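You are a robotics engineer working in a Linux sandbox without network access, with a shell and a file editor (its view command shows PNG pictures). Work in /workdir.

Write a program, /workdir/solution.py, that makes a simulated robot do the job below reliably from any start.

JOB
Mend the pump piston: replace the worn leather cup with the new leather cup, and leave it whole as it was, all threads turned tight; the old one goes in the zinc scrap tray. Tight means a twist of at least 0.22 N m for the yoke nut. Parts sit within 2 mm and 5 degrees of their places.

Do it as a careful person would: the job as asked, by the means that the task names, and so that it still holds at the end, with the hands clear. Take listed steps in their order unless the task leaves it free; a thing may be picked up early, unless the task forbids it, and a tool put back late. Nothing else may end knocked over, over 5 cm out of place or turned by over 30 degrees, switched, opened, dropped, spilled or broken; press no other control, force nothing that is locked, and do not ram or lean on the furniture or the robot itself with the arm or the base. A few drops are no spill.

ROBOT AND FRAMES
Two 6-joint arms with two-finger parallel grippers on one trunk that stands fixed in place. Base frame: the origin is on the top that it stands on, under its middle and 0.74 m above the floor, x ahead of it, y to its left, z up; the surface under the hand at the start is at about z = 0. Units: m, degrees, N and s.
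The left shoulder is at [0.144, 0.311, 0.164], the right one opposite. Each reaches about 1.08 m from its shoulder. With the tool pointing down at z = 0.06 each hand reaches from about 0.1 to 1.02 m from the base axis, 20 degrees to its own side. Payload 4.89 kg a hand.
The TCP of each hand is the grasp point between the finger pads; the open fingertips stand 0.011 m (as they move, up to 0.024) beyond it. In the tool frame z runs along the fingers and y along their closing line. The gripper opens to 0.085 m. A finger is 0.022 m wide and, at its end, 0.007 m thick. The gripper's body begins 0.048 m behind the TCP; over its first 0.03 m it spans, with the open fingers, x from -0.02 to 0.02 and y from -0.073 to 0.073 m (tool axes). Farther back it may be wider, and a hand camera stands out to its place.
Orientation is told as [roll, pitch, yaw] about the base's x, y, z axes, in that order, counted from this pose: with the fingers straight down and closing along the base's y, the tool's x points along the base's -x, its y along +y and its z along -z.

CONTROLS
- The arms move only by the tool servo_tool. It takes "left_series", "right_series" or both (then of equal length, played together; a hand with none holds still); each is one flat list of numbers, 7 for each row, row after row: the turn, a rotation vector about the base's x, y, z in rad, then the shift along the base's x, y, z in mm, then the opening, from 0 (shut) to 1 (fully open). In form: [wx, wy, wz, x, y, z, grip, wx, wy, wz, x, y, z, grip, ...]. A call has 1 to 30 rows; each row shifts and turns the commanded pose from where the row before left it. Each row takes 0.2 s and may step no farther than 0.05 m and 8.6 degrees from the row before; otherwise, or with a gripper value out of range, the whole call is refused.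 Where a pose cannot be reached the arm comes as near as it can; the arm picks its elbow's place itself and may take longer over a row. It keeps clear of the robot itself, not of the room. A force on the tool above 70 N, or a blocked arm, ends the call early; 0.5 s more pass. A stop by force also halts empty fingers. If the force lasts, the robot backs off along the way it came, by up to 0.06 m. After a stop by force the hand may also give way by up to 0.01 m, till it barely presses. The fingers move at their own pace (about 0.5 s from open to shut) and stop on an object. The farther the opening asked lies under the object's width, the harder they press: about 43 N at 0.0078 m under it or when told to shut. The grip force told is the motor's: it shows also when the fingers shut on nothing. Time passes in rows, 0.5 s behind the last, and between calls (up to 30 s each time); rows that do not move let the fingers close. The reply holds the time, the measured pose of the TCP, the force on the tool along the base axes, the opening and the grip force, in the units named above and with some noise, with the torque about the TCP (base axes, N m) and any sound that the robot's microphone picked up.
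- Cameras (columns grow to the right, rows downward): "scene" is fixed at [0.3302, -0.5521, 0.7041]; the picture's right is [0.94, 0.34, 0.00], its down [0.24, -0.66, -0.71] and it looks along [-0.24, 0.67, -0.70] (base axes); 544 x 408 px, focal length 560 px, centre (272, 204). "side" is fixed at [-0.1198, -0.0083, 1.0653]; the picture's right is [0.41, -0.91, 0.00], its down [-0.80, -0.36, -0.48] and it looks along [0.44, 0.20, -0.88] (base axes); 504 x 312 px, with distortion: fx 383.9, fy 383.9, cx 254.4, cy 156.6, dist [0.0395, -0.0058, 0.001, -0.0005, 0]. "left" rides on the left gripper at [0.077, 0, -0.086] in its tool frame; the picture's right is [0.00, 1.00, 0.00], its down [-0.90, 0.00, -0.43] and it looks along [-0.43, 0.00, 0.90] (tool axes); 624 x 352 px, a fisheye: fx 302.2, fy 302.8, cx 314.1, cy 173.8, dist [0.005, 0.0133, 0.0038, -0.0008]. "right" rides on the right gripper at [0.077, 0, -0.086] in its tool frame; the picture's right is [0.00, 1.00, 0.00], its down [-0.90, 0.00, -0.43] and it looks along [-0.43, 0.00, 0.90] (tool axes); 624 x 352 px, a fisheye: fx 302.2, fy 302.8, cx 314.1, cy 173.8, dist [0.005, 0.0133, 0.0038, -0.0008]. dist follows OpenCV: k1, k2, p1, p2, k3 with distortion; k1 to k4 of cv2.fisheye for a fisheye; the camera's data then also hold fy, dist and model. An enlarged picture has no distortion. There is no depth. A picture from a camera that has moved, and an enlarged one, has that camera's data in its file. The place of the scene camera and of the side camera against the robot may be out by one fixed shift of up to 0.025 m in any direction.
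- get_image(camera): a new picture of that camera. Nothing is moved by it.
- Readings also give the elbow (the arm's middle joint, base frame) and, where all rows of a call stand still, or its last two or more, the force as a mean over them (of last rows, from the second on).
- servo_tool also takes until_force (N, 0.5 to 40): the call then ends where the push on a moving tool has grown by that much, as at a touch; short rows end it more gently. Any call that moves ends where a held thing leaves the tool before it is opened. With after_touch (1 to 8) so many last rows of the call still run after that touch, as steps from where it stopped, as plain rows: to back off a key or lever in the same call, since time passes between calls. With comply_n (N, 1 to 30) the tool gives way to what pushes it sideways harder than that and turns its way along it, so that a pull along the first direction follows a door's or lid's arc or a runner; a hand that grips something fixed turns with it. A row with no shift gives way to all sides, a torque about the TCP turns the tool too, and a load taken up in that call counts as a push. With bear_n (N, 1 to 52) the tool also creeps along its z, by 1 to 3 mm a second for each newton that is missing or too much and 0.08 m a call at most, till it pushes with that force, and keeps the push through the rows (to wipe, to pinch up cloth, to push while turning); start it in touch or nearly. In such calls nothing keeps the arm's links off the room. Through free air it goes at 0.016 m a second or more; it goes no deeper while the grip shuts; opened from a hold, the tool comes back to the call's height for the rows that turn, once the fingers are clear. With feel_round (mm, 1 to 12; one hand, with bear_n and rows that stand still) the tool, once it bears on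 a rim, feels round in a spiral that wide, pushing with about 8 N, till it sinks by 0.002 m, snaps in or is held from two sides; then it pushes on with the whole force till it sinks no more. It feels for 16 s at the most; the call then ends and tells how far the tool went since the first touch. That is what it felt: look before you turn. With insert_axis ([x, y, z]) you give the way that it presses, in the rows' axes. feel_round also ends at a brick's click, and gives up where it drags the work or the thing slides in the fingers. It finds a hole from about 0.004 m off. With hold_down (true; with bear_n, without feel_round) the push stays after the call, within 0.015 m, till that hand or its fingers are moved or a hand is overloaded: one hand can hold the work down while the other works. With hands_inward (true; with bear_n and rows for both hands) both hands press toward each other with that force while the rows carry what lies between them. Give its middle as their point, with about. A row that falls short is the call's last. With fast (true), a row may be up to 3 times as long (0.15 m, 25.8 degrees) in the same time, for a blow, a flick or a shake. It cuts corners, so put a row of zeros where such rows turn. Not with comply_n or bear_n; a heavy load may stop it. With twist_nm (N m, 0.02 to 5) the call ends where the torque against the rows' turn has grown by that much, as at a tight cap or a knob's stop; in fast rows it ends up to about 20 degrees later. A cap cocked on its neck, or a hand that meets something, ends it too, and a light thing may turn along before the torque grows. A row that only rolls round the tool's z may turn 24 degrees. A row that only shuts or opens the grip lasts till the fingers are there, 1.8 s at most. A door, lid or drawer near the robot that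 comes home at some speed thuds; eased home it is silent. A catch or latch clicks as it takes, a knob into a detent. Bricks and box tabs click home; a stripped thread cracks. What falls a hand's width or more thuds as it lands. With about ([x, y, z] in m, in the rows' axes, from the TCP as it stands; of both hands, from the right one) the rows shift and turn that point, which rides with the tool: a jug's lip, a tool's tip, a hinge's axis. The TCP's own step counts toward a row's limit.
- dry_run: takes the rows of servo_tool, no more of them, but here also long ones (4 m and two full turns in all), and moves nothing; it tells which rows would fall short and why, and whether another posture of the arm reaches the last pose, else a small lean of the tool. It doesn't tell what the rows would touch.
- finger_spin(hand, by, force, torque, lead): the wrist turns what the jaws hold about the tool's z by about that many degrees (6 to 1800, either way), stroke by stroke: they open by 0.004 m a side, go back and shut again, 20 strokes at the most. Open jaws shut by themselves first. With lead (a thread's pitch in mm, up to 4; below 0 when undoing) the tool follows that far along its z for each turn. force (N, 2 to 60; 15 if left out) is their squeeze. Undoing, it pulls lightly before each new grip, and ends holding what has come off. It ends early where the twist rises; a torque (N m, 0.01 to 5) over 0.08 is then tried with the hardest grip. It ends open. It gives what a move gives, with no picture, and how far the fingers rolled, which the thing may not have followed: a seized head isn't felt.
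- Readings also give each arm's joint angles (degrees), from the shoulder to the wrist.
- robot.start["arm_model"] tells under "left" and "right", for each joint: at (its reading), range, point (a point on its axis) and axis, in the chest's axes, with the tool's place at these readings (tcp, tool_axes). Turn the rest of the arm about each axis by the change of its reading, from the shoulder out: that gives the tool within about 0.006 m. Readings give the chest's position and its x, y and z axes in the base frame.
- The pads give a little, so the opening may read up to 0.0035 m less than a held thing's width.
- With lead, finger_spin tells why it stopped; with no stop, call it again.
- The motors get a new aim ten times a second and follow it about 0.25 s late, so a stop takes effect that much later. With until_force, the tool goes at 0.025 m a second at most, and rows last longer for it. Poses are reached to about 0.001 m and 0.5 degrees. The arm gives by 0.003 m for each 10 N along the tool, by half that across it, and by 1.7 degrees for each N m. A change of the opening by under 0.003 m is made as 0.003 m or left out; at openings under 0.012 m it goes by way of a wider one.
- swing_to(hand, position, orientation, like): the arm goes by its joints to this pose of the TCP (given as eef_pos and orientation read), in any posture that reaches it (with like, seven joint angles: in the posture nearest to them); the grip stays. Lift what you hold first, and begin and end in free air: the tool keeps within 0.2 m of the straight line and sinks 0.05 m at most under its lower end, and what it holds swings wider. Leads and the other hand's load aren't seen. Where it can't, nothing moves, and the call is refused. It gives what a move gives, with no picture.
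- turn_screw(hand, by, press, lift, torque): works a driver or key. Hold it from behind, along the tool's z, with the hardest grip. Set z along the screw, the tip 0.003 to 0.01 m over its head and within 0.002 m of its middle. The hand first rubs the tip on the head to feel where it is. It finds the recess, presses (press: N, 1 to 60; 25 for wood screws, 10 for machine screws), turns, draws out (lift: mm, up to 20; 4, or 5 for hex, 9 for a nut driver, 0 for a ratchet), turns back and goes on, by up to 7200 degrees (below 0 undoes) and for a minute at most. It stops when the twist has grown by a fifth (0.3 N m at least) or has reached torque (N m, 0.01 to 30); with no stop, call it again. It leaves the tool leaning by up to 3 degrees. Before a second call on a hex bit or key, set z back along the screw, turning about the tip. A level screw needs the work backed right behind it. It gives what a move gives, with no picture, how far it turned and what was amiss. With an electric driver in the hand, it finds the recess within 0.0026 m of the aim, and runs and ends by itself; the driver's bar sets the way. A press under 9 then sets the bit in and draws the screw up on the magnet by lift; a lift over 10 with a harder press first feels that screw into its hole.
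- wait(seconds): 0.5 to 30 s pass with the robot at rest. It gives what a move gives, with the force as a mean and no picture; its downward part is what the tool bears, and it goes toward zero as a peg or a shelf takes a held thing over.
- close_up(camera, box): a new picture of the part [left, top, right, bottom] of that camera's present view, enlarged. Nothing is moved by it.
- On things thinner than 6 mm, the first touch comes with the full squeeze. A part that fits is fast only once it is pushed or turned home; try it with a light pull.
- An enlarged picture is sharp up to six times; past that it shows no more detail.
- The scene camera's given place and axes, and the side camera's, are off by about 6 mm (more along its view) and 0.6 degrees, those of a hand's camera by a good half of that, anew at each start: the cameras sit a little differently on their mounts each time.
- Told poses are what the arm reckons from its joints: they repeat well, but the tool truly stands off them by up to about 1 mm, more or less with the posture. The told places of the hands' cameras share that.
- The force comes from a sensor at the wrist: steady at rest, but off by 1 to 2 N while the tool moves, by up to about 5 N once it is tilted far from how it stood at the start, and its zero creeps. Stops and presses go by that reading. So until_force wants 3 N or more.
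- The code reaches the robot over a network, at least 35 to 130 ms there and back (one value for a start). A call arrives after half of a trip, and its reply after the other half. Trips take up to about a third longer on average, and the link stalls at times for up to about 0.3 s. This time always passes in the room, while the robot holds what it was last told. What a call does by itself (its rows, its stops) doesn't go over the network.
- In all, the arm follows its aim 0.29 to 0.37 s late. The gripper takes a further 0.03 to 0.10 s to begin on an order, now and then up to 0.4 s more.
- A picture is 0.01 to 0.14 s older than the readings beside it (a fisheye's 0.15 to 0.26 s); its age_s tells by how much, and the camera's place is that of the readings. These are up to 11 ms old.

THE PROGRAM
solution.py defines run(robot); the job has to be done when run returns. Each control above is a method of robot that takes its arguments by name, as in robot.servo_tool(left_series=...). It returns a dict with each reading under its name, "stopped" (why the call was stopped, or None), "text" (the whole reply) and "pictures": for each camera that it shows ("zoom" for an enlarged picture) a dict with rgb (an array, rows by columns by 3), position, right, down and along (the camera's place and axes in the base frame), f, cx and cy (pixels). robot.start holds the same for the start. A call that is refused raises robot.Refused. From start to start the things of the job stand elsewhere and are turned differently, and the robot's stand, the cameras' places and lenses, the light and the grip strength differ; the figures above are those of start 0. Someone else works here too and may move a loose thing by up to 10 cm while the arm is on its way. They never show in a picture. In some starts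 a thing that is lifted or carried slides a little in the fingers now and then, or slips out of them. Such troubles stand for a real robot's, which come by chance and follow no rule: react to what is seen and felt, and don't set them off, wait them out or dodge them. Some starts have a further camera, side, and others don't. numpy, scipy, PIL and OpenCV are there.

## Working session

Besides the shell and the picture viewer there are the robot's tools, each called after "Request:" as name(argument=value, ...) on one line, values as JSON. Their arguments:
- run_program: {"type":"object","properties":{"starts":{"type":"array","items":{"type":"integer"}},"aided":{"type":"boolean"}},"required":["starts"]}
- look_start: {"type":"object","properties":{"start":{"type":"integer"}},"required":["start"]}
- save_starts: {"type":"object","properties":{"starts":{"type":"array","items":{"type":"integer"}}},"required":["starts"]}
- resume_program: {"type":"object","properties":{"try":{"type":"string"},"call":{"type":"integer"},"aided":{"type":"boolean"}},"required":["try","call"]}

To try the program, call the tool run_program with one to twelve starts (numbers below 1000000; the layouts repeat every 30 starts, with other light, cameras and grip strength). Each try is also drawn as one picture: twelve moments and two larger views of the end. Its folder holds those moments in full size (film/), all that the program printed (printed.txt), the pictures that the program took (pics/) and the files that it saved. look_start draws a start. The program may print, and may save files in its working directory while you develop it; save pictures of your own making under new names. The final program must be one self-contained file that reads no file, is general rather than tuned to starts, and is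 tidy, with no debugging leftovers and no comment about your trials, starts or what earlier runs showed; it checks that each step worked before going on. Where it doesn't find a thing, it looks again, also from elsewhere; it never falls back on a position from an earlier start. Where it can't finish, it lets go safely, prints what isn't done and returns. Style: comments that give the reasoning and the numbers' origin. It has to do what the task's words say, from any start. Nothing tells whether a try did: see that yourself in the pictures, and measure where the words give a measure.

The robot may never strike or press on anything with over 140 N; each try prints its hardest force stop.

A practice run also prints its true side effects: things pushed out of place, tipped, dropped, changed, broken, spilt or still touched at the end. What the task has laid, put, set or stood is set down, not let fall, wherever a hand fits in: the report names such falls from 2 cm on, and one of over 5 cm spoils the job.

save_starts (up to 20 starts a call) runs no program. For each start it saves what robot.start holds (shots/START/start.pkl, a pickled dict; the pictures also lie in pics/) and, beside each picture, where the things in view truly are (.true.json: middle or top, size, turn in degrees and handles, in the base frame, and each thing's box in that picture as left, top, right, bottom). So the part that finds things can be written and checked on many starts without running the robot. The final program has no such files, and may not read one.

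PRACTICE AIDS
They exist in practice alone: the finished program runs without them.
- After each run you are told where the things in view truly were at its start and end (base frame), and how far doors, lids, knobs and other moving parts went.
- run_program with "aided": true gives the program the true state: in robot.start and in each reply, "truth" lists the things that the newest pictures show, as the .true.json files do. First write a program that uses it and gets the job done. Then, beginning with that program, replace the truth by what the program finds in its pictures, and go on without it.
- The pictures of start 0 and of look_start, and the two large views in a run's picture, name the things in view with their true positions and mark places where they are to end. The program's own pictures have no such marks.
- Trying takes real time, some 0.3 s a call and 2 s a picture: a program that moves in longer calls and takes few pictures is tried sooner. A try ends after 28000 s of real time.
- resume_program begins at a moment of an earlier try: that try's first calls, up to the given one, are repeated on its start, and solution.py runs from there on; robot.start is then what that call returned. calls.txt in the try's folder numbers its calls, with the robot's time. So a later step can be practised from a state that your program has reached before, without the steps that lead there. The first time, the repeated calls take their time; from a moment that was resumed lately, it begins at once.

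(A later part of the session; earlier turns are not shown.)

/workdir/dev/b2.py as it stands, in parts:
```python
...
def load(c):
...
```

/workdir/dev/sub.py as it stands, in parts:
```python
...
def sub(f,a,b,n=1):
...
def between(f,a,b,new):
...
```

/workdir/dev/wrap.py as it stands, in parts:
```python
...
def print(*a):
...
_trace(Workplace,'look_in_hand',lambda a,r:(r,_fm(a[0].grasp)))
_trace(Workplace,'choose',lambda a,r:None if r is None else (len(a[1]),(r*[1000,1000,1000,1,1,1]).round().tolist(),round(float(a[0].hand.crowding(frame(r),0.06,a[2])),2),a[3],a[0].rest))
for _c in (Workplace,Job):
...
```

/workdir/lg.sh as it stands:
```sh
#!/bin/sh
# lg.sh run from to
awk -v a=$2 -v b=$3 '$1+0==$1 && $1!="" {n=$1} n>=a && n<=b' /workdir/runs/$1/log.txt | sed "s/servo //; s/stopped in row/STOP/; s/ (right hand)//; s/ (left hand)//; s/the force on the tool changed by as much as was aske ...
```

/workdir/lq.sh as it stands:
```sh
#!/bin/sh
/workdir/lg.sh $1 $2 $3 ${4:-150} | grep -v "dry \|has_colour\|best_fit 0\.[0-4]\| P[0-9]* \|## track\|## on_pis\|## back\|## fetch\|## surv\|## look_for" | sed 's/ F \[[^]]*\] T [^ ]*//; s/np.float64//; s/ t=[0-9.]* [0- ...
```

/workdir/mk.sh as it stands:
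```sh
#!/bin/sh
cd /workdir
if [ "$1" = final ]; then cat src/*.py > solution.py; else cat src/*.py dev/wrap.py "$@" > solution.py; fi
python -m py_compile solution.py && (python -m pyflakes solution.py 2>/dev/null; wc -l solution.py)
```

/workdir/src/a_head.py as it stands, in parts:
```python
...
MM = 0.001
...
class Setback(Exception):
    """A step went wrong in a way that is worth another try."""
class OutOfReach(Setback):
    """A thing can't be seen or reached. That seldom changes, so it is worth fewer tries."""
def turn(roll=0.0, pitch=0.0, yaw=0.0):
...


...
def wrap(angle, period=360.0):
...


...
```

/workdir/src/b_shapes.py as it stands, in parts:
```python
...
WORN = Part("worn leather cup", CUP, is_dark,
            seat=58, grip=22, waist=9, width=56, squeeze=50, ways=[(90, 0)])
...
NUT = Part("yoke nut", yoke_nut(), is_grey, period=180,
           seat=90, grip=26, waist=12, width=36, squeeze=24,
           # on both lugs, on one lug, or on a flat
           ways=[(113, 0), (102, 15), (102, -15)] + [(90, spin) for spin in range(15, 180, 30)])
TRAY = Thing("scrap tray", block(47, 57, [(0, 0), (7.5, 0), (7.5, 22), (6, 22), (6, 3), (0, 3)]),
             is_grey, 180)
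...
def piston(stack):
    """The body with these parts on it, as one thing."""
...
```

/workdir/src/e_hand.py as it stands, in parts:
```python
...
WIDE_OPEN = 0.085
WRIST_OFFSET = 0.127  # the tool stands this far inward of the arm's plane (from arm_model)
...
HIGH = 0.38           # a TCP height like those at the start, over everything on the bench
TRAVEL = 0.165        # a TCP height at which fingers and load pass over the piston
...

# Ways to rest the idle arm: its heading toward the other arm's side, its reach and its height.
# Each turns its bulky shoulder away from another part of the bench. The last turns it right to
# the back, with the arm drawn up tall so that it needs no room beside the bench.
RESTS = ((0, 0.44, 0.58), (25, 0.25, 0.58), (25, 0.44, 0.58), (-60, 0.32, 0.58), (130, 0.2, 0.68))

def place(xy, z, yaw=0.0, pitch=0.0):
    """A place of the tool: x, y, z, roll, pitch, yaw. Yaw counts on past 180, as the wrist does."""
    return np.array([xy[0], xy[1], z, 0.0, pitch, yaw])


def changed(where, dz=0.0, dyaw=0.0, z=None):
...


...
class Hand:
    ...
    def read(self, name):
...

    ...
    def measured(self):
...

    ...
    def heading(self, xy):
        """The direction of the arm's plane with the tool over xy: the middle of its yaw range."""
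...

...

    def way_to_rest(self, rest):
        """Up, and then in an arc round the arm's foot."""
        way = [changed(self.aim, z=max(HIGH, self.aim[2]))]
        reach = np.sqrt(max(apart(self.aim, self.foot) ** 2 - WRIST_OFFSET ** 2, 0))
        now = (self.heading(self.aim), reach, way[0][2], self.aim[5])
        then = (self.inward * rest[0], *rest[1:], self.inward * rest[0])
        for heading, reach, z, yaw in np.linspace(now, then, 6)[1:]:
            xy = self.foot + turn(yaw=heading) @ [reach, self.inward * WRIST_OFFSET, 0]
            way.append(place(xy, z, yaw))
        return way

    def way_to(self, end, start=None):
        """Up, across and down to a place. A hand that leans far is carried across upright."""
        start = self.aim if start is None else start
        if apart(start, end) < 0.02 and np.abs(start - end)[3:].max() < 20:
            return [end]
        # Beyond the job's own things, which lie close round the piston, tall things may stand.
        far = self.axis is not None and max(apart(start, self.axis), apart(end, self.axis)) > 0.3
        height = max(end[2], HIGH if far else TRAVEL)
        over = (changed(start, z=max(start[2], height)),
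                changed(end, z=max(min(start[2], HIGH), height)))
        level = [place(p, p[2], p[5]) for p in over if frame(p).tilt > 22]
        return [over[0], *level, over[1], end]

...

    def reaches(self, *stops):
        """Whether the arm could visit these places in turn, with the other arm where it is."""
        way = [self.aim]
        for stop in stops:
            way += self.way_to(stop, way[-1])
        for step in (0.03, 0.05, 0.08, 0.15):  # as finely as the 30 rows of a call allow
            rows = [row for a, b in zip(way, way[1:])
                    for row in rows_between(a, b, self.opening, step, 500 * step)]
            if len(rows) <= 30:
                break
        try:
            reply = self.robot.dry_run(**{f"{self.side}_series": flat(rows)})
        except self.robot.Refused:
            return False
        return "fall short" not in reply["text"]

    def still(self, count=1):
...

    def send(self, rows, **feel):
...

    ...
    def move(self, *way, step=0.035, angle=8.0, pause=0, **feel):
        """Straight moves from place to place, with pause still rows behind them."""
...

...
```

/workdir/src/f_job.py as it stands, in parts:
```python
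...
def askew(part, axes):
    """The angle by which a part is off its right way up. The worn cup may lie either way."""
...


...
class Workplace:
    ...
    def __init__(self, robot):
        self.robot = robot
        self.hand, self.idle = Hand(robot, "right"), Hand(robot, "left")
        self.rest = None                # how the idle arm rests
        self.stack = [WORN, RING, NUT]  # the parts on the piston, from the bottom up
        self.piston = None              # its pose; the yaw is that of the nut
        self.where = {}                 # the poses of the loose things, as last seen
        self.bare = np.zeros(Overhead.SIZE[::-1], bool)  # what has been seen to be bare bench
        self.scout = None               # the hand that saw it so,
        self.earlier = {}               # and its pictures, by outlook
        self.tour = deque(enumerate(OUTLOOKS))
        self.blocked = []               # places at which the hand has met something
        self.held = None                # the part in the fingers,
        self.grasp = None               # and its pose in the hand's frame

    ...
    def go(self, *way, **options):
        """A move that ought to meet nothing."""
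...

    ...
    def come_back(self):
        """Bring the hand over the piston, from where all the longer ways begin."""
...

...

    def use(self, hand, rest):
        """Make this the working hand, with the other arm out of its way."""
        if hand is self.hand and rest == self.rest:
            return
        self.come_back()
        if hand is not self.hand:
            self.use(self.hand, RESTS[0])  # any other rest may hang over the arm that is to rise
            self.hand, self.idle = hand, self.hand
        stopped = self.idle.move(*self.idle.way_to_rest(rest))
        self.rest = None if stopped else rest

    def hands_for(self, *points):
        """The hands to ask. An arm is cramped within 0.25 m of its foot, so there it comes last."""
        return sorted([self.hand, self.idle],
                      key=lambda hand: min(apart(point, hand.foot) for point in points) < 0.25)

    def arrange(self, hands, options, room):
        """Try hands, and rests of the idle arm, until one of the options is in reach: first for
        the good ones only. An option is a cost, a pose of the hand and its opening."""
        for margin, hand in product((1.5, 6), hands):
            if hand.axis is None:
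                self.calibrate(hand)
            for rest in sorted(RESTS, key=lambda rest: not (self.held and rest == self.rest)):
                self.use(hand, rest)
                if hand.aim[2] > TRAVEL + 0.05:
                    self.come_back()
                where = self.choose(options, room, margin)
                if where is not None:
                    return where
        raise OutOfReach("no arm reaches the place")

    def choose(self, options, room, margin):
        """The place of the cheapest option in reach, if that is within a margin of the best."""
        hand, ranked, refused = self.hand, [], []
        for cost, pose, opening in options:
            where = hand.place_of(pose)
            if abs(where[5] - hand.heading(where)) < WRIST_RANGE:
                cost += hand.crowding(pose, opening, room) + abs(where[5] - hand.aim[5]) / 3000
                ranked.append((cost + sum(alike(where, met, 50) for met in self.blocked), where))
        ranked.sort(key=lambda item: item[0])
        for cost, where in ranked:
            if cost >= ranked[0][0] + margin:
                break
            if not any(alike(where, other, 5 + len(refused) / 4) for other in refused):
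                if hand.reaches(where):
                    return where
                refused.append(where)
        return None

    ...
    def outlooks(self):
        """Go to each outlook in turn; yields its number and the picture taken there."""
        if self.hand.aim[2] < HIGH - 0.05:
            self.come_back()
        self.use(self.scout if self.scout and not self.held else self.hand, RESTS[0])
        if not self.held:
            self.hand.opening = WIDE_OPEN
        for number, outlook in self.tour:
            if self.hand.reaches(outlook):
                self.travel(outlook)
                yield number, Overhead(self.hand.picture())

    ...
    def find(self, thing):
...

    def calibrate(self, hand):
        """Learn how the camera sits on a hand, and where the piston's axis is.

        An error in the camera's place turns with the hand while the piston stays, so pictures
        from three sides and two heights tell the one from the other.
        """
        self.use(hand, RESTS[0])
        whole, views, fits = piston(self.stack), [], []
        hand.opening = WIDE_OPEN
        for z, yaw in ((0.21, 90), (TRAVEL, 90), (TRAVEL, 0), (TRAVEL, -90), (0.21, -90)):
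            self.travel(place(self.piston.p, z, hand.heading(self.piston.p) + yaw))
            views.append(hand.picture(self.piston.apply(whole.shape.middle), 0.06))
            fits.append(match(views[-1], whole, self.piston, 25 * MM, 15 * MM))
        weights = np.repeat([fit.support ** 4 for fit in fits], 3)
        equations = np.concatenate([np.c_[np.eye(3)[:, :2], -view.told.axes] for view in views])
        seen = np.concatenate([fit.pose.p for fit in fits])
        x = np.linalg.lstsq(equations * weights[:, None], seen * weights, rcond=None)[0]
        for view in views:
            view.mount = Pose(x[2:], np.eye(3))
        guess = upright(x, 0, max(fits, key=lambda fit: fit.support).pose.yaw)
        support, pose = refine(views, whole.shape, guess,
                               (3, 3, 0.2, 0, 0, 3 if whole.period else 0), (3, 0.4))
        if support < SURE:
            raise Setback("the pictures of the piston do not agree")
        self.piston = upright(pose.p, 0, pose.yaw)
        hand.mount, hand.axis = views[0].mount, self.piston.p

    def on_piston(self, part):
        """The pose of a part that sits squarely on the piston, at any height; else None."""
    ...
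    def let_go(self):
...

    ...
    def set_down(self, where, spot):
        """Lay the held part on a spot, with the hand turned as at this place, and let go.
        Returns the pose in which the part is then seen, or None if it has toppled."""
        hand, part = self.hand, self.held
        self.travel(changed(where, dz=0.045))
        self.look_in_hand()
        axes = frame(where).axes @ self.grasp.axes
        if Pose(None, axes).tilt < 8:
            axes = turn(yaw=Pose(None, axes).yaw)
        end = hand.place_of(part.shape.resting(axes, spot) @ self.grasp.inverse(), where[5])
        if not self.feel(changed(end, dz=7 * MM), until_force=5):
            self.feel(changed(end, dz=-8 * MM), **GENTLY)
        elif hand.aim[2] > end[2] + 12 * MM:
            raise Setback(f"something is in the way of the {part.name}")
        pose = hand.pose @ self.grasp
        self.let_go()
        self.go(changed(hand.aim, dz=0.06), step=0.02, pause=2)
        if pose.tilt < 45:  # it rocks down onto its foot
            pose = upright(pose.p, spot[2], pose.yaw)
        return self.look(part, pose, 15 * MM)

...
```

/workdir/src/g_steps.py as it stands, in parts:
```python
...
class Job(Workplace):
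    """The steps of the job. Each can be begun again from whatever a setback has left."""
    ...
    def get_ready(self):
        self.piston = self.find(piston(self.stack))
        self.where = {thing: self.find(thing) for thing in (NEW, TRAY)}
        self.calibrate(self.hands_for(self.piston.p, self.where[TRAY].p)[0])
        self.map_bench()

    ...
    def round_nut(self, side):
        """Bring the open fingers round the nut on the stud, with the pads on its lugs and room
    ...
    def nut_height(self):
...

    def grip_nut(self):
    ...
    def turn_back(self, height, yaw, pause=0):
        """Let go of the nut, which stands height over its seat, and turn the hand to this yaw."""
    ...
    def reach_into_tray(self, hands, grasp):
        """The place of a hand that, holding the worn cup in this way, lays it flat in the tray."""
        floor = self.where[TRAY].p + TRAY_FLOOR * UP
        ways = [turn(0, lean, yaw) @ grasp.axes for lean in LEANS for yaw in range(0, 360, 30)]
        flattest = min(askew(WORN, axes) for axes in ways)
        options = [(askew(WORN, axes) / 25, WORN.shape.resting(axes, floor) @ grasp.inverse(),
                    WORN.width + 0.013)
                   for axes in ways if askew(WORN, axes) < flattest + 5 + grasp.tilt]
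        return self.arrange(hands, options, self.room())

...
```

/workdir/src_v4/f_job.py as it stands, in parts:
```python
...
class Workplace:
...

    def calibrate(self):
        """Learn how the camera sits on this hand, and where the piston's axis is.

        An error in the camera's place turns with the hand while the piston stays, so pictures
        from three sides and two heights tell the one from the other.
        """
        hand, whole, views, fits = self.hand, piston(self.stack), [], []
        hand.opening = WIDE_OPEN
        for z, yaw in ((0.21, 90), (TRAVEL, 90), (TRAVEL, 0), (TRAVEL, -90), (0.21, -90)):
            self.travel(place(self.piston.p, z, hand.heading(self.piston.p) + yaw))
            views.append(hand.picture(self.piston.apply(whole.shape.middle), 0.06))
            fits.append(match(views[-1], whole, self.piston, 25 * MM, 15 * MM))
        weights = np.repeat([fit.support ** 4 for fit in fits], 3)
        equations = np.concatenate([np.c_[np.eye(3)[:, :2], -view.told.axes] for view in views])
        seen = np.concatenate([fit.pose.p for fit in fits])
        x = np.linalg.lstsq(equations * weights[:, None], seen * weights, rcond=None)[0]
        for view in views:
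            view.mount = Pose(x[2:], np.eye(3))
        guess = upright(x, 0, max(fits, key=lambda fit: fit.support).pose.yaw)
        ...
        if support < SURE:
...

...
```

```bash
cd /workdir && python - <<'EOF'
exec(open('dev/sub.py').read())
between('e_hand.py','\n# Ways to rest','def place(','''PARKED = 130          # the idle arm's heading: its bulky shoulder then points away from the bench


''')
between('e_hand.py','    def way_to_rest','    def way_to(self','''    def way_round(self, heading):
        """Up, and round the arm's foot to a heading toward the other arm's side. The arm is drawn
        up nearly straight, so that it needs no room over the bench or beside it."""
        return [changed(self.aim, z=max(HIGH, self.aim[2]))] + [
            place(self.foot + turn(yaw=yaw) @ [0.2, self.inward * WRIST_OFFSET, 0], 0.68, yaw)
            for yaw in np.linspace(self.heading(self.aim), self.inward * heading, 7)]

''')
between('e_hand.py','    def reaches','        for step in (0.03','''    def reaches(self, end):
        """Whether the arm could go to this place without meeting the robot itself."""
        way = [self.aim] + self.way_to(end)
''')
sub('f_job.py','''        self.rest = None                # how the idle arm rests
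''','')
between('f_job.py','    def use(self','    def hands_for','''    def use(self, hand):
        """Make this the working hand, with the other arm parked."""
        if hand is not self.hand:
            self.come_back()
            self.go(*self.hand.way_round(PARKED))
            self.hand, self.idle = hand, self.hand
            self.go(*hand.way_round(30))

''')
between('f_job.py','    def arrange(self','        hand, ranked, refused','''    def arrange(self, hands, options, room):
        """Ask the hands in turn for one of the options (cost, pose of the hand, opening): first
        for a good one with room for later corrections, then for any that will do."""
        for (margin, leeway), hand in product(((1.5, 6 * MM), (6, 2 * MM)), hands):
            self.use(hand)
            if hand.axis is None:
                self.calibrate()
            if hand.aim[2] > TRAVEL + 0.05:
                self.come_back()
            where = self.choose(options, room, margin, leeway)
            if where is not None:
                return where
        raise OutOfReach("no arm reaches the place")

    def choose(self, options, room, margin, leeway):
        """The place of the cheapest option in reach, if that is within a margin of the best."""
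        shifts = leeway * np.r_[np.eye(6)[:2], -np.eye(6)[:2]]
''')
sub('f_job.py','''                if hand.reaches(where):
''','''                if all(hand.reaches(where + shift) for shift in shifts):
''')
sub('f_job.py','self.use(self.scout if self.scout and not self.held else self.hand, RESTS[0])\n        if not self.held:\n','if not self.held:\n            self.use(self.scout or self.hand)\n')
sub('f_job.py','''    def calibrate(self, hand):
        """Learn how the camera sits on a hand''','''    def calibrate(self):
        """Learn how the camera sits on this hand''')
sub('f_job.py','''        self.use(hand, RESTS[0])
        whole, views, fits = piston(self.stack), [], []
''','''        hand, whole, views, fits = self.hand, piston(self.stack), [], []
''')
sub('f_job.py','''12 * MM:
            raise Setback(f"something''','''12 * MM:
            self.blocked.append(hand.aim)
            raise Setback(f"something''')
sub('g_steps.py','''        self.piston = self.find(piston''','''        if self.idle.move(*self.idle.way_round(PARKED)):
            raise Setback("the idle arm was stopped on its way")
        self.piston = self.find(piston''')
sub('g_steps.py','self.calibrate(self.hands_for(self.piston.p, self.where[TRAY].p)[0])','self.use(self.hands_for(self.piston.p, self.where[TRAY].p)[0])\n        self.calibrate()')
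sub('g_steps.py','askew(WORN, axes) / 25,','askew(WORN, axes) / 12,')
sub('g_steps.py','flattest + 5 + grasp.tilt]','flattest + 35]')
s=open('dev/wrap.py').read().replace(",a[3],a[0].rest)",",a[3])"); open('dev/wrap.py','w').write(s)
EOF
grep -n "RESTS\|\.rest\b" src/*.py; ./mk.sh dev/epi.py dev/tp.py dev/tort.py; python - <<'EOF'
import pickle,glob,numpy as np
for f in sorted(glob.glob('/workdir/shots/*/start.pkl'),key=lambda f:int(f.split('/')[-2]))[:20]:
    d=pickle.load(open(f,'rb')); print(f.split('/')[-2],np.round(d['left_eef_pos'],2),np.round(d['right_eef_pos'],2),end=' | ')
EOF
```

```text
1663 solution.py
0 [0.46 0.56 0.34] [0.39 0.03 0.36] | 1 [0.55 0.38 0.38] [ 0.54 -0.17  0.36] | 2 [0.5  0.25 0.34] [ 0.55 -0.11  0.32] | 3 [0.54 0.52 0.37] [0.39 0.02 0.34] | 4 [0.58 0.56 0.38] [ 0.47 -0.08  0.4 ] | 5 [0.57 0.32 0.4 ] [ 0.54 -0.14  0.32] | 6 [0.51 0.22 0.32] [ 0.5  -0.26  0.36] | 7 [0.57 0.55 0.37] [0.56 0.04 0.31] | 8 [0.56 0.01 0.32] [ 0.53 -0.43  0.35] | 9 [0.56 0.29 0.35] [ 0.52 -0.21  0.39] | 10 [0.55 0.1  0.33] [ 0.63 -0.4   0.34] | 11 [0.53 0.17 0.37] [ 0.53 -0.27  0.34] | 12 [0.55 0.12 0.31] [ 0.5  -0.26  0.4 ] | 13 [0.52 0.22 0.34] [ 0.46 -0.11  0.39] | 14 [0.47 0.48 0.34] [ 0.47 -0.02  0.4 ] | 15 [0.56 0.06 0.35] [ 0.53 -0.44  0.38] | 16 [0.56 0.45 0.38] [ 0.56 -0.05  0.34] | 17 [0.54 0.15 0.37] [ 0.59 -0.36  0.38] | 18 [ 0.39 -0.04  0.34] [ 0.37 -0.48  0.38] | 19 [0.47 0.05 0.4 ] [ 0.53 -0.33  0.36] | 
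```

Request:
run_program(starts=[13,37,47,64,78,60], aided=true)

```text
start 13: the program ran to its end; ended at 1136 s after 564 calls; force stops 0; side effects: none; picture: runs/038_start13/film.png
truly, at the start (base frame, m): new leather cup middle [0.321, 0.194, 0.009], turned -160.0 degrees; spreader ring middle [0.3, 0.05, 0.076], turned -90.0 degrees; yoke nut middle [0.3, 0.05, 0.11], turned -90.0 degrees; worn leather cup middle [0.3, 0.05, 0.067], turned -90.0 degrees; scrap top [0.3, -0.2, 0.004], turned -90.0 degrees; leaflet middle [0.534, 0.045, 0.133], turned -90.0 degrees; tool box lid middle [0.619, 0.5, 0.167], turned to -0.0 degrees (shut 0.0, open 105.0); oil can middle [0.52, -0.31, 0.093], turned -75.0 degrees; tool box middle [0.62, 0.5, 0.062], turned -92.0 degrees; zinc scrap tray middle [0.3, -0.2, 0.011], turned -90.0 degrees; pipe wrench middle [0.43, 0.52, 0.015], turned -84.0 degrees
truly, at the end (base frame, m): new leather cup middle [0.3, 0.05, 0.067], turned -161.0 degrees; spreader ring middle [0.3, 0.05, 0.076], turned -92.0 degrees; yoke nut middle [0.3, 0.05, 0.11], turned 98.0 degrees; worn leather cup middle [0.3, -0.201, 0.013], turned 6.0 degrees; scrap top [0.3, -0.2, 0.004], turned -90.0 degrees; leaflet middle [0.534, 0.045, 0.133], turned -90.0 degrees; zinc scrap tray middle [0.3, -0.2, 0.011], turned -90.0 degrees
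truly, parts that move: tool box lid turns from 0 (shut) to 105 (open) degrees: -0 at the start, -0 to -0 on the way, -0 at the end
[114 t=217.8] Setback: the yoke nut has left the fingers.
[149 t=274.7] Setback: the yoke nut does not stand where it was set.
[172 t=318.3] Setback: the spreader ring has left the fingers.
[198 t=350.6] Setback: the worn leather cup has left the fingers.
[252 t=511.4] Setback: the worn leather cup does not lie as it was last seen.
[341 t=732.5] Setback: the new leather cup has left the fingers.
[537 t=1097.3] Done: new cup fitted, ring and nut back on and tight, worn cup in the tray.
[562 t=1131.7] loosen [16, 38, 46, 68, 82, 85, 85, 84, 90, 65, 70, 72, 70, 67, 65, 55] -174.2 -172.6
cpu 398 robot 1135.9

start 37: the program crashed; ended at 581 s after 390 calls; force stops 0; side effects: none; picture: runs/038_start37/film.png
truly, at the start (base frame, m): new leather cup middle [0.197, 0.35, 0.009], turned -146.0 degrees; spreader ring middle [0.2, 0.1, 0.076], turned -90.0 degrees; yoke nut middle [0.2, 0.1, 0.11], turned -90.0 degrees; worn leather cup middle [0.2, 0.1, 0.067], turned -90.0 degrees; scrap top [0.2, -0.15, 0.004], turned -90.0 degrees; tool box lid middle [0.519, 0.55, 0.167], turned to -0.0 degrees (shut 0.0, open 105.0); tool box middle [0.52, 0.55, 0.062], turned -92.0 degrees; leaflet middle [0.487, 0.086, 0.133], turned -82.0 degrees; pipe wrench middle [0.33, 0.57, 0.015], turned -84.0 degrees; oil can middle [0.42, -0.26, 0.093], turned -75.0 degrees; zinc scrap tray middle [0.2, -0.15, 0.011], turned -90.0 degrees
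truly, at the end (base frame, m): new leather cup middle [0.2, 0.101, 0.067], turned -165.0 degrees; spreader ring middle [0.2, 0.1, 0.076], turned -136.0 degrees; yoke nut middle [0.136, 0.305, 0.018], turned -60.0 degrees; worn leather cup middle [0.2, -0.15, 0.013], turned -177.0 degrees; scrap top [0.2, -0.15, 0.004], turned -90.0 degrees; leaflet middle [0.487, 0.086, 0.133], turned -82.0 degrees; zinc scrap tray middle [0.2, -0.15, 0.011], turned -90.0 degrees
truly, parts that move: tool box lid turns from 0 (shut) to 105 (open) degrees: -0 at the start, -0 to -0 on the way, -0 at the end
[109 t=201.6] Setback: the yoke nut has left the fingers.
[133 t=242.0] Setback: the spreader ring has left the fingers.
[164 t=284.5] Setback: the spreader ring has left the fingers.
[194 t=321.5] Setback: the worn leather cup has left the fingers.
[247 t=391.6] Setback: the new leather cup has left the fingers.
[324 t=502.1] Setback: the spreader ring has left the fingers.
[388 t=577.2] Setback: the pictures of the piston do not agree.
cpu 94 robot 580.7
Traceback (most recent call last):
  File "solution.py", line 1618, in run
    try: _run(Spy(robot))
         ~~~~^^^^^^^^^^^^
  File "solution.py", line 1559, in run
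    job.persist(*steps[0][1:])
    ~~~~~~~~~~~^^^^^^^^^^^^^^^
  File "solution.py", line 1629, in _p2
    return _persist(self,step,*a)
  File "solution.py", line 1529, in persist
    step(*arguments)
    ~~~~^^^^^^^^^^^^
  File "solution.py", line 1602, in g
    r=f(*a,**k)
  File "solution.py", line 1352, in screw_on
    self.track_down(NUT)
    ~~~~~~~~~~~~~~~^^^^^
  File "solution.py", line 1602, in g
    r=f(*a,**k)
  File "solution.py", line 1215, in track_down
    pose = self.on_piston(part)
  File "solution.py", line 1602, in g
    r=f(*a,**k)
  File "solution.py", line 1081, in on_piston
    seat = upright(self.hand.axis, part.seat, self.piston.yaw)
  File "solution.py", line 81, in upright
    return Pose(np.array([xy[0], xy[1], z], float), turn(yaw=yaw))
                          ~~^^^
TypeError: 'NoneType' object is not subscriptable

start 47: the program ran to its end; ended at 871 s after 526 calls; force stops 0; side effects: none; picture: runs/038_start47/film.png
truly, at the start (base frame, m): new leather cup middle [0.276, 0.159, 0.009], turned -96.0 degrees; spreader ring middle [0.2, 0.0, 0.076], turned -90.0 degrees; yoke nut middle [0.2, 0.0, 0.11], turned -90.0 degrees; worn leather cup middle [0.2, 0.0, 0.067], turned -90.0 degrees; scrap top [0.2, -0.25, 0.004], turned -90.0 degrees; tool box lid middle [0.519, 0.45, 0.167], turned to -0.0 degrees (shut 0.0, open 105.0); oil can middle [0.42, -0.36, 0.093], turned -75.0 degrees; leaflet middle [0.517, -0.029, 0.133], turned -91.0 degrees; tool box middle [0.52, 0.45, 0.062], turned -92.0 degrees
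truly, at the end (base frame, m): new leather cup middle [0.2, 0.0, 0.067], turned -96.0 degrees; spreader ring middle [0.2, 0.0, 0.076], turned 179.0 degrees; yoke nut middle [0.2, 0.0, 0.11], turned -75.0 degrees; worn leather cup middle [0.2, -0.252, 0.013], turned -3.0 degrees; scrap top [0.2, -0.25, 0.004], turned -90.0 degrees; zinc scrap tray middle [0.2, -0.25, 0.011], turned -90.0 degrees; leaflet middle [0.517, -0.029, 0.133], turned -91.0 degrees
truly, parts that move: tool box lid turns from 0 (shut) to 105 (open) degrees: -0 at the start, -0 to -0 on the way, -0 at the end
[108 t=219.5] Setback: the yoke nut has left the fingers.
[144 t=277.3] Setback: the yoke nut does not stand where it was set.
[168 t=319.9] Setback: the spreader ring has left the fingers.
[197 t=351.5] Setback: the worn leather cup has left the fingers.
[290 t=453.1] Setback: the new leather cup has left the fingers.
[498 t=834.8] Done: new cup fitted, ring and nut back on and tight, worn cup in the tray.
[524 t=867.1] loosen [16, 3, 8, 7, 7, 2, 7, 4, 7, 6, 6, 5, 5, 5, 4, 6] -177.4 -164.7
cpu 133 robot 871.2

start 64: the program ran to its end; ended at 1012 s after 662 calls; force stops 0; side effects: none; picture: runs/038_start64/film.png
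truly, at the start (base frame, m): new leather cup middle [0.244, 0.285, 0.009], turned 166.0 degrees; spreader ring middle [0.3, 0.1, 0.076], turned -90.0 degrees; yoke nut middle [0.3, 0.1, 0.11], turned -90.0 degrees; worn leather cup middle [0.3, 0.1, 0.067], turned -90.0 degrees; scrap top [0.3, -0.15, 0.004], turned -90.0 degrees; tool box lid middle [0.619, 0.55, 0.167], turned to -0.0 degrees (shut 0.0, open 105.0); leaflet middle [0.612, 0.1, 0.133], turned -80.0 degrees; oil can middle [0.52, -0.26, 0.093], turned -75.0 degrees; tool box middle [0.62, 0.55, 0.062], turned -92.0 degrees; zinc scrap tray middle [0.3, -0.15, 0.011], turned -90.0 degrees; pipe wrench middle [0.43, 0.57, 0.015], turned -84.0 degrees
truly, at the end (base frame, m): 
truly, parts that move: tool box lid turns from 0 (shut) to 105 (open) degrees: -0 at the start, -0 to -0 on the way, -0 at the end
[109 t=209.6] Setback: the yoke nut has left the fingers.
[133 t=251.5] Setback: the spreader ring has left the fingers.
[163 t=288.0] Setback: the worn leather cup has left the fingers.
[219 t=389.7] Setback: the new leather cup does not lie as it was last seen.
[246 t=434.7] Setback: the new leather cup has left the fingers.
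[357 t=560.4] Setback: the hand was stopped on its way.
[484 t=683.2] Setback: the spreader ring has left the fingers.
[635 t=974.1] Done: new cup fitted, ring and nut back on and tight, worn cup in the tray.
[660 t=1007.9] loosen [22, 53, 72, 41, 26, 27, 12, 7, 7, -3, 5, 9, 6, 2, 3, 7] 173.6 -174.6
cpu 168 robot 1012.0

start 78: the program ran to its end; ended at 788 s after 457 calls; force stops 0; side effects: none; picture: runs/038_start78/film.png
truly, at the start (base frame, m): new leather cup middle [0.093, 0.05, 0.009], turned 86.0 degrees; spreader ring middle [0.2, -0.05, 0.076], turned -90.0 degrees; yoke nut middle [0.2, -0.05, 0.11], turned -90.0 degrees; worn leather cup middle [0.2, -0.05, 0.067], turned -90.0 degrees; scrap top [0.2, -0.3, 0.004], turned -90.0 degrees; leaflet middle [0.452, -0.054, 0.133], turned -106.0 degrees; wood varnish tin middle [0.36, -0.62, 0.059], turned -90.0 degrees; oil can middle [0.42, -0.41, 0.093], turned -75.0 degrees; wooden mallet middle [0.59, -0.5, 0.03], turned -86.0 degrees; tool box lid middle [0.519, 0.4, 0.167], turned to -0.0 degrees (shut 0.0, open 105.0)
truly, at the end (base frame, m): new leather cup middle [0.199, -0.05, 0.067], turned 87.0 degrees; spreader ring middle [0.201, -0.05, 0.076], turned 134.0 degrees; yoke nut middle [0.2, -0.05, 0.11], turned 106.0 degrees; worn leather cup middle [0.2, -0.301, 0.013], turned -138.0 degrees; scrap top [0.2, -0.302, 0.004], turned -89.0 degrees; leaflet middle [0.452, -0.054, 0.133], turned -106.0 degrees; zinc scrap tray middle [0.2, -0.302, 0.011], turned -89.0 degrees
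truly, parts that move: tool box lid turns from 0 (shut) to 105 (open) degrees: -0 at the start, -0 to -0 on the way, -0 at the end
[109 t=222.5] Setback: the yoke nut has left the fingers.
[132 t=259.3] Setback: the spreader ring has left the fingers.
[161 t=293.3] Setback: the worn leather cup has left the fingers.
[213 t=361.5] Setback: the new leather cup has left the fingers.
[232 t=391.7] Setback: the new leather cup does not lie as it was last seen.
[429 t=749.6] Done: new cup fitted, ring and nut back on and tight, worn cup in the tray.
[455 t=783.8] loosen [44, 59, 61, 52, 26, 11, 52, 15, 16, 4, 13, 3, 8, 5, 5, 3] -176.4 -164.4
cpu 115 robot 787.8

start 60: the program ran to its end; ended at 634 s after 673 calls; force stops 0; side effects: pp worn was dropped, not set down; picture: runs/038_start60/film.png
truly, at the start (base frame, m): new leather cup middle [0.08, 0.118, 0.009], turned 179.0 degrees; spreader ring middle [0.2, 0.15, 0.076], turned -90.0 degrees; yoke nut middle [0.2, 0.15, 0.11], turned -90.0 degrees; worn leather cup middle [0.2, 0.15, 0.067], turned -90.0 degrees; scrap top [0.2, -0.1, 0.004], turned -90.0 degrees; tool box lid middle [0.519, 0.6, 0.167], turned to -0.0 degrees (shut 0.0, open 105.0); tool box middle [0.52, 0.6, 0.062], turned -92.0 degrees; leaflet middle [0.41, 0.151, 0.133], turned -90.0 degrees; pipe wrench middle [0.33, 0.62, 0.015], turned -84.0 degrees; oil can middle [0.42, -0.21, 0.093], turned -75.0 degrees; zinc scrap tray middle [0.2, -0.1, 0.011], turned -90.0 degrees
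truly, at the end (base frame, m): new leather cup middle [0.08, 0.118, 0.009], turned 179.0 degrees; spreader ring middle [0.251, 0.335, 0.014], turned -26.0 degrees; yoke nut middle [0.143, 0.145, 0.015], turned 125.0 degrees; worn leather cup middle [0.058, 0.313, 0.009], turned 143.0 degrees; scrap top [0.2, -0.1, 0.004], turned -90.0 degrees; leaflet middle [0.423, 0.148, 0.133], turned -92.0 degrees; zinc scrap tray middle [0.2, -0.1, 0.011], turned -90.0 degrees
truly, parts that move: tool box lid turns from 0 (shut) to 105 (open) degrees: -0 at the start, -0 to -0 on the way, -0 at the end
[109 t=213.2] Setback: the yoke nut has left the fingers.
[133 t=254.4] Setback: the spreader ring has left the fingers.
[159 t=286.9] Setback: the worn leather cup has left the fingers.
[249 t=363.7] Setback: the hand was stopped on its way.
[383 t=444.0] Setback: no arm reaches the place.
[529 t=535.7] Setback: no arm reaches the place.
[671 t=626.9] Setback: no arm reaches the place.
[671 t=626.9] Gave up: no arm reaches the place. Not done: lay the worn cup in the tray; fit the new cup; put back the spreader ring; screw the yoke nut tight; check that the worn cup is still in the tray.
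cpu 76 robot 633.8
```

```bash
cd /workdir; ./lg.sh 038_start47 468 514 260 | grep -v " dry \|has_col\|## \| P[0-9]* " | sed 's/ t=[0-9.]*//' | head -70
```

```text
468 l 8 [-0.0,0.0,0.2] g47 {'fast': True} -> [200.6,-0.4,117.4] [0.1,0.0,35.3] F [0.0,-0.1,-1.5] T 0.0 47.2 0.0
469 l 1 [0.0,0.0,0.0] g24  -> [200.1,0.0,117.1] [0.0,-0.1,35.3] F [-3.4,5.6,2.7] T 0.03 36.0 43.4
470 l 23 [-0.2,0.1,-0.8] g24 {'fast': False,'twist_nm': 0.15} -> [199.7,-0.1,116.5] [-0.1,0.0,-145.0] F [0.3,0.0,-1.0] T 0.02 36.0 42.8
471 l 1 [0.0,0.0,0.0] g47  -> [199.7,-0.1,117.7] [-0.1,0.0,-145.0] F [0.0,0.0,-1.6] T -0.01 47.2 0.0
472 l 8 [0.0,0.0,-0.0] g47 {'fast': True} -> [200.2,-0.3,117.1] [0.1,0.0,35.1] F [-0.3,-0.1,-1.4] T -0.01 47.2 0.1
473 l 1 [0.0,0.0,0.0] g24  -> [199.9,0.2,117.0] [0.2,0.0,35.1] F [-3.0,4.2,1.5] T -0.01 36.0 42.9
474 l 23 [-0.1,0.1,-0.8] g24 {'fast': False,'twist_nm': 0.15} -> [199.7,0.2,117.0] [-0.1,0.3,16.8] F [-1.4,1.5,1.6] T -0.06 36.0 43.1 STOP 4: the torque grew by the amount asked; the commanded pose is now the measured one
475 l 1 [0.0,0.0,0.0] g47  -> [199.7,0.2,117.0] [0.0,0.3,16.9] F [0.2,0.2,-1.3] T -0.01 47.2 0.1
476 l 3 [0.0,-0.2,-1.0] g47 {'fast': True} -> [199.8,-0.0,116.2] [0.4,-0.1,16.9] F [0.0,-0.2,-1.2] T -0.01 47.2 0.1
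      TRUE yoke nut [0.2,0.0,0.11] -70.0 0 [0.09,0.13]
    best_fit 0.89 [199.8,0.1,90.0] [-0.1,0.4,-159.7] tilt 0 n18
478 finge l 1 [0,0,0] g0 {'by': 60,'force': 60,'torque': 0.5,'lead': 1.5} -> [199.9,0.1,116.3] [-0.1,-0.2,-3.4] F [0.4,0.0,-1.5] T -0.01 54.0 0.1 fingers rolled: 18.0 strokes: 2 stopped: the twist at the wrist rose to the torque asked for
479 l 1 [0.0,0.0,0.0] g47  -> [199.9,0.1,116.2] [-0.1,-0.2,-3.4] F [0.2,0.3,-1.1] T -0.02 46.8 0.2
480 l 4 [-0.2,-0.1,-0.3] g47 {'fast': True} -> [199.9,0.1,116.1] [0.2,0.1,20.3] F [0.3,0.0,-1.2] T 0.0 46.8 0.1
      TRUE yoke nut [0.2,0.0,0.11] -84.0 0 [0.09,0.13]
    best_fit 0.88 [199.9,0.2,89.4] [-0.4,-0.4,-174.3] tilt 1 n18
482 finge l 1 [0,0,0] g0 {'by': 60,'force': 60,'torque': 0.5,'lead': 1.5} -> [199.9,0.1,116.3] [0.1,-0.1,13.4] F [0.2,0.3,-1.4] T -0.01 54.0 0.0 fingers rolled: 0.0 strokes: 2 stopped: the twist at the wrist rose to the torque asked for
483 l 1 [0.0,0.0,0.0] g47  -> [199.8,0.1,116.2] [0.1,-0.1,13.4] F [0.2,0.3,-1.2] T -0.01 46.8 0.0
484 l 3 [-0.2,-0.1,-0.3] g47 {'fast': True} -> [199.9,0.2,116.2] [-0.3,0.2,5.7] F [0.1,0.0,-1.6] T 0.0 46.8 0.1
      TRUE yoke nut [0.2,0.0,0.11] -88.0 0 [0.09,0.13]
    best_fit 0.89 [199.9,0.0,89.8] [-0.3,0.3,-177.4] tilt 0 n18
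486 finge l 1 [0,0,0] g0 {'by': 60,'force': 60,'torque': 0.5,'lead': 1.5} -> [200.3,0.1,116.0] [-0.1,0.2,3.0] F [0.0,-0.1,-1.6] T -0.02 54.4 0.0 fingers rolled: 0.0 strokes: 2 stopped: the twist at the wrist rose to the torque asked for
487 l 1 [0.0,0.0,0.0] g47  -> [200.3,0.1,115.9] [-0.1,0.2,3.0] F [0.0,0.2,-1.4] T -0.02 47.2 0.0
488 l 3 [-0.6,-0.1,-0.0] g47 {'fast': True} -> [200.3,0.1,115.9] [-0.1,0.2,2.5] F [0.1,0.1,-1.5] T -0.01 47.2 0.0
    best_fit 0.90 [199.7,-0.0,90.1] [-0.1,0.7,-177.7] tilt 1 n18
490 l 3 [0.0,0.0,49.0] g47  -> [199.9,0.3,164.8] [-0.2,0.2,2.5] F [0.0,0.0,-1.7] T -0.01 47.2 0.1
492 l 14 [100.1,49.9,215.0] g85  -> [300.2,50.1,379.4] [0.0,20.1,0.2] F [-1.2,-0.3,-1.4] T -0.03 85.2 0.1
    best_fit 0.76 [201.5,-250.6,-3.5] [0.0,0.0,0.0] tilt 0 n36
496 l 3 [-0.0,-0.0,0.1] g85  -> [300.2,50.1,379.5] [0.0,20.1,0.2] F [-1.2,-0.2,-1.4] T -0.02 85.2 0.0
    best_fit 0.83 [200.1,-250.6,5.4] [0.0,0.0,0.0] tilt 0 n1
PRINT Done: new cup fitted,ring and nut back on and tight,worn cup in the tray.
499 l 30 [-100.3,-50.0,-122.8] g56  -> [199.6,0.6,257.0] [0.1,-0.2,-177.7] F [0.3,0.0,-0.9] T 0.01 56.4 0.0
500 l 5 [0.0,0.0,-92.1] g56  -> [199.9,-0.3,165.0] [0.2,-0.1,-177.7] F [0.2,0.3,-0.7] T 0.02 56.4 0.0
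    best_fit 0.86 [199.9,-0.2,89.8] [0.2,-0.3,-177.4] tilt 0 n18
502 l 1 [-0.0,0.1,0.0] g56  -> [199.9,-0.2,165.1] [0.2,-0.1,-177.2] F [0.2,0.3,-1.0] T 0.02 56.4 0.0
503 l 2 [-0.0,0.1,-49.2] g56 u6 -> [199.6,0.3,115.1] [0.1,-0.1,-177.2] F [-0.1,-0.2,-1.1] T 0.01 56.4 0.1
504 l 1 [0.0,0.0,0.0] g47  -> [199.7,0.1,115.8] [0.1,-0.1,-177.2] F [0.2,-0.4,-1.0] T 0.01 47.2 0.1
505 l 1 [0.0,-0.1,14.3] g47 {'fast': True} -> [199.7,0.2,129.9] [0.2,-0.1,-177.2] F [0.0,0.3,-1.7] T -0.02 47.2 0.2
506 l 1 [0.0,0.0,0.0] g24  -> [199.7,0.1,130.0] [-0.1,0.2,-177.2] F [0.3,-0.1,1.6] T 0.02 34.0 37.9
507 l 1 [0.0,-0.0,0.0] g24 {'fast': True} -> [199.7,0.1,130.0] [-0.1,0.2,-177.0] F [-0.5,2.2,-1.3] T -0.16 34.0 38.4
508 l 1 [0.0,-0.0,0.0] g24 {'fast': True} -> [199.7,0.1,130.0] [-0.2,0.0,-175.9] F [1.5,-2.4,-2.0] T -0.03 34.0 38.0
509 l 1 [0.0,-0.0,0.0] g24 {'fast': True} -> [199.7,0.1,129.9] [-0.2,0.0,-175.0] F [-1.2,3.0,2.5] T -0.08 34.0 37.9
510 l 1 [0.0,0.0,0.0] g24 {'fast': True} -> [199.7,0.1,129.9] [-0.2,0.0,-174.3] F [1.3,-1.1,-1.6] T -0.07 34.0 37.6
511 l 1 [0.0,-0.0,0.0] g24 {'fast': True} -> [199.7,0.1,129.9] [-0.2,0.0,-173.6] F [1.8,-2.8,-1.8] T -0.07 34.0 37.6
512 l 1 [0.0,0.0,0.0] g24 {'fast': True} -> [199.7,0.1,129.9] [-0.1,0.0,-172.4] F [1.4,-1.0,-1.8] T -0.02 34.0 38.1
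513 l 1 [0.0,-0.0,0.0] g24 {'fast': True} -> [199.7,0.1,129.9] [-0.1,0.0,-171.9] F [1.2,-1.9,-1.6] T -0.07 34.0 37.8
514 l 1 [0.0,-0.0,0.0] g24 {'fast': True} -> [199.7,0.1,129.9] [-0.1,0.0,-171.0] F [0.3,-0.4,-2.0] T -0.04 34.0 37.8
```

```bash
cd /workdir && ls runs/038_start47/*.bin; python dev/resume.py 038_start47 490 > dev/r.py; cat > dev/x.py <<'EOF'
def probe(j,d,n,up=0.0):
    h=j.hand; j.round_nut(0)
    if up: j.turn_back(up,h.aim[5])
    j.nut_height(); out=[f'start nut {j.piston.yaw:.1f} hand {h.measured[5]:.1f}']
    j.grip_nut()
    for i in range(n):
        if i: h.send([[0,0,np.radians(d),0,0,0,h.opening/WIDE_OPEN]]); h.aim=h.aim+[0,0,0,0,0,d]
        ts=[]
        for k in range(4): h.send(h.still(2)); ts.append(round(float(h.read('wrist_torque')[2])*100))
        p=j.on_piston(NUT)
        out.append(f'h{h.measured[5]:.1f} n{p.yaw if p else 0:.1f} {ts}')
    j.let_go(); h.send(h.still(2)); j.nut_height(); print(' | '.join(out),f'end {j.piston.yaw:.1f}')
def _run(robot):
    j=Job(robot)
    probe(j,0.4,10)
    probe(j,-0.7,18)
    probe(j,0.7,14)
EOF
./mk.sh dev/r.py dev/x.py
```

```text
runs/038_start47/state_0.bin
runs/038_start47/state_155.bin
runs/038_start47/state_178.bin
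runs/038_start47/state_272.bin
runs/038_start47/state_321.bin
runs/038_start47/state_374.bin
runs/038_start47/state_45.bin
runs/038_start47/state_490.bin
1672 solution.py
```

Request:
resume_program(try="038_start47", call=490, aided=true)

```text
start 47: the program ran to its end; ended at 1092 s after 278 calls; force stops 0; side effects: none; picture: runs/039_start47/film.png
truly, at the start (base frame, m): new leather cup middle [0.276, 0.159, 0.009], turned -96.0 degrees; spreader ring middle [0.2, 0.0, 0.076], turned -90.0 degrees; yoke nut middle [0.2, 0.0, 0.11], turned -90.0 degrees; worn leather cup middle [0.2, 0.0, 0.067], turned -90.0 degrees; scrap top [0.2, -0.25, 0.004], turned -90.0 degrees; tool box lid middle [0.519, 0.45, 0.167], turned to -0.0 degrees (shut 0.0, open 105.0); oil can middle [0.42, -0.36, 0.093], turned -75.0 degrees; leaflet middle [0.517, -0.029, 0.133], turned -91.0 degrees; tool box middle [0.52, 0.45, 0.062], turned -92.0 degrees
truly, at the end (base frame, m): new leather cup middle [0.2, 0.0, 0.067], turned -96.0 degrees; spreader ring middle [0.2, 0.0, 0.076], turned 179.0 degrees; yoke nut middle [0.2, 0.0, 0.11], turned -89.0 degrees; worn leather cup middle [0.2, -0.252, 0.013], turned -3.0 degrees; scrap top [0.2, -0.25, 0.004], turned -90.0 degrees; zinc scrap tray middle [0.2, -0.25, 0.011], turned -90.0 degrees; leaflet middle [0.517, -0.029, 0.133], turned -91.0 degrees
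truly, parts that move: tool box lid turns from 0 (shut) to 105 (open) degrees: -0 at the start, -0 to -0 on the way, -0 at the end
[560 t=881.6] start nut -177.4 hand 2.0 | h2.0 n-177.4 [12, 9, 3, 2] | h2.4 n-177.4 [-9, -20, -16, -14] | h2.9 n-175.8 [-5, 2, 2, 5] | h3.3 n-176.3 [-24, -18, -15, -16] | h3.8 n-176.6 [2, -12, -10, -9] | h3.9 n-176.6 [3, 4, 6, 15] | h4.4 n-176.6 [-23, -5, 3, 5] | h5.0 n-176.5 [6, -20, -11, -8] | h5.5 n-176.3 [3, 8, 8, 8] | h5.6 n-176.2 [-9, -7, -8, 6] end -177.2
[676 t=998.4] start nut -177.4 hand 2.0 | h2.0 n-177.2 [-2, -2, -2, -12] | h1.6 n-176.8 [13, 9, 7, 15] | h0.6 n-177.3 [22, 23, 0, 6] | h0.1 n-177.3 [24, -2, -6, -8] | h-0.9 n-177.3 [11, 13, -5, -6] | h-1.5 n-177.4 [6, -1, -11, -14] | h-2.1 n-177.5 [3, -5, -4, -6] | h-2.7 n-177.5 [21, 13, -7, -12] | h-3.5 n-177.5 [19, 14, -1, -3] | h-4.2 n-177.6 [23, 21, 13, 9] | h-4.8 n-177.7 [-5, -11, 4, 1] | h-5.7 n-177.6 [26, 16, -7, -12] | h-6.2 n-177.8 [-3, -7, 30, 29] | h-6.7 n-177.8 [2, -2, 34, 34] | h-7.8 n-178.5 [40, 31, 0, -4] | h-8.2 n-178.5 [3, -2, -4, 40] | h-9.2 n-179.2 [15, 6, 1, -25] | h-9.5 n-179.2 [48, 15, 12, 10] end -179.2
[768 t=1091.5] start nut -179.3 hand 0.7 | h0.7 n-178.3 [0, -3, -1, -4] | h1.1 n-178.9 [-4, -25, -23, -22] | h1.7 n-178.9 [-36, -11, -9, 2] | h2.6 n-178.1 [-36, -5, -1, -23] | h3.2 n-177.7 [6, 3, 8, 8] | h4.2 n-177.6 [0, -1, 14, -13] | h4.8 n-177.5 [-8, -12, 12, -6] | h5.5 n-178.3 [15, -4, 12, 12] | h6.1 n-176.8 [-5, -6, -2, 25] | h6.9 n-176.1 [11, 13, 15, 17] | h7.6 n-178.5 [-3, -8, -5, 4] | h8.2 n-178.0 [-22, -14, 20, 22] | h9.0 n-178.6 [-30, -22, -14, -9] | h9.5 n-178.5 [-7, -3, 0, -11] end -178.4
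cpu 31 robot 1091.5
```

```bash
cd /workdir && python - <<'EOF'
s=open('dev/x.py').read()
s=s[:s.index('def _run')]+'''def _run(robot):
    j=Job(robot)
    probe(j,-0.5,16,0.014)
    probe(j,0.5,30,0.014)
    probe(j,-0.7,30,0.014)
'''
open('dev/x.py','w').write(s)
EOF
./mk.sh dev/r.py dev/x.py
```

```text
1672 solution.py
```

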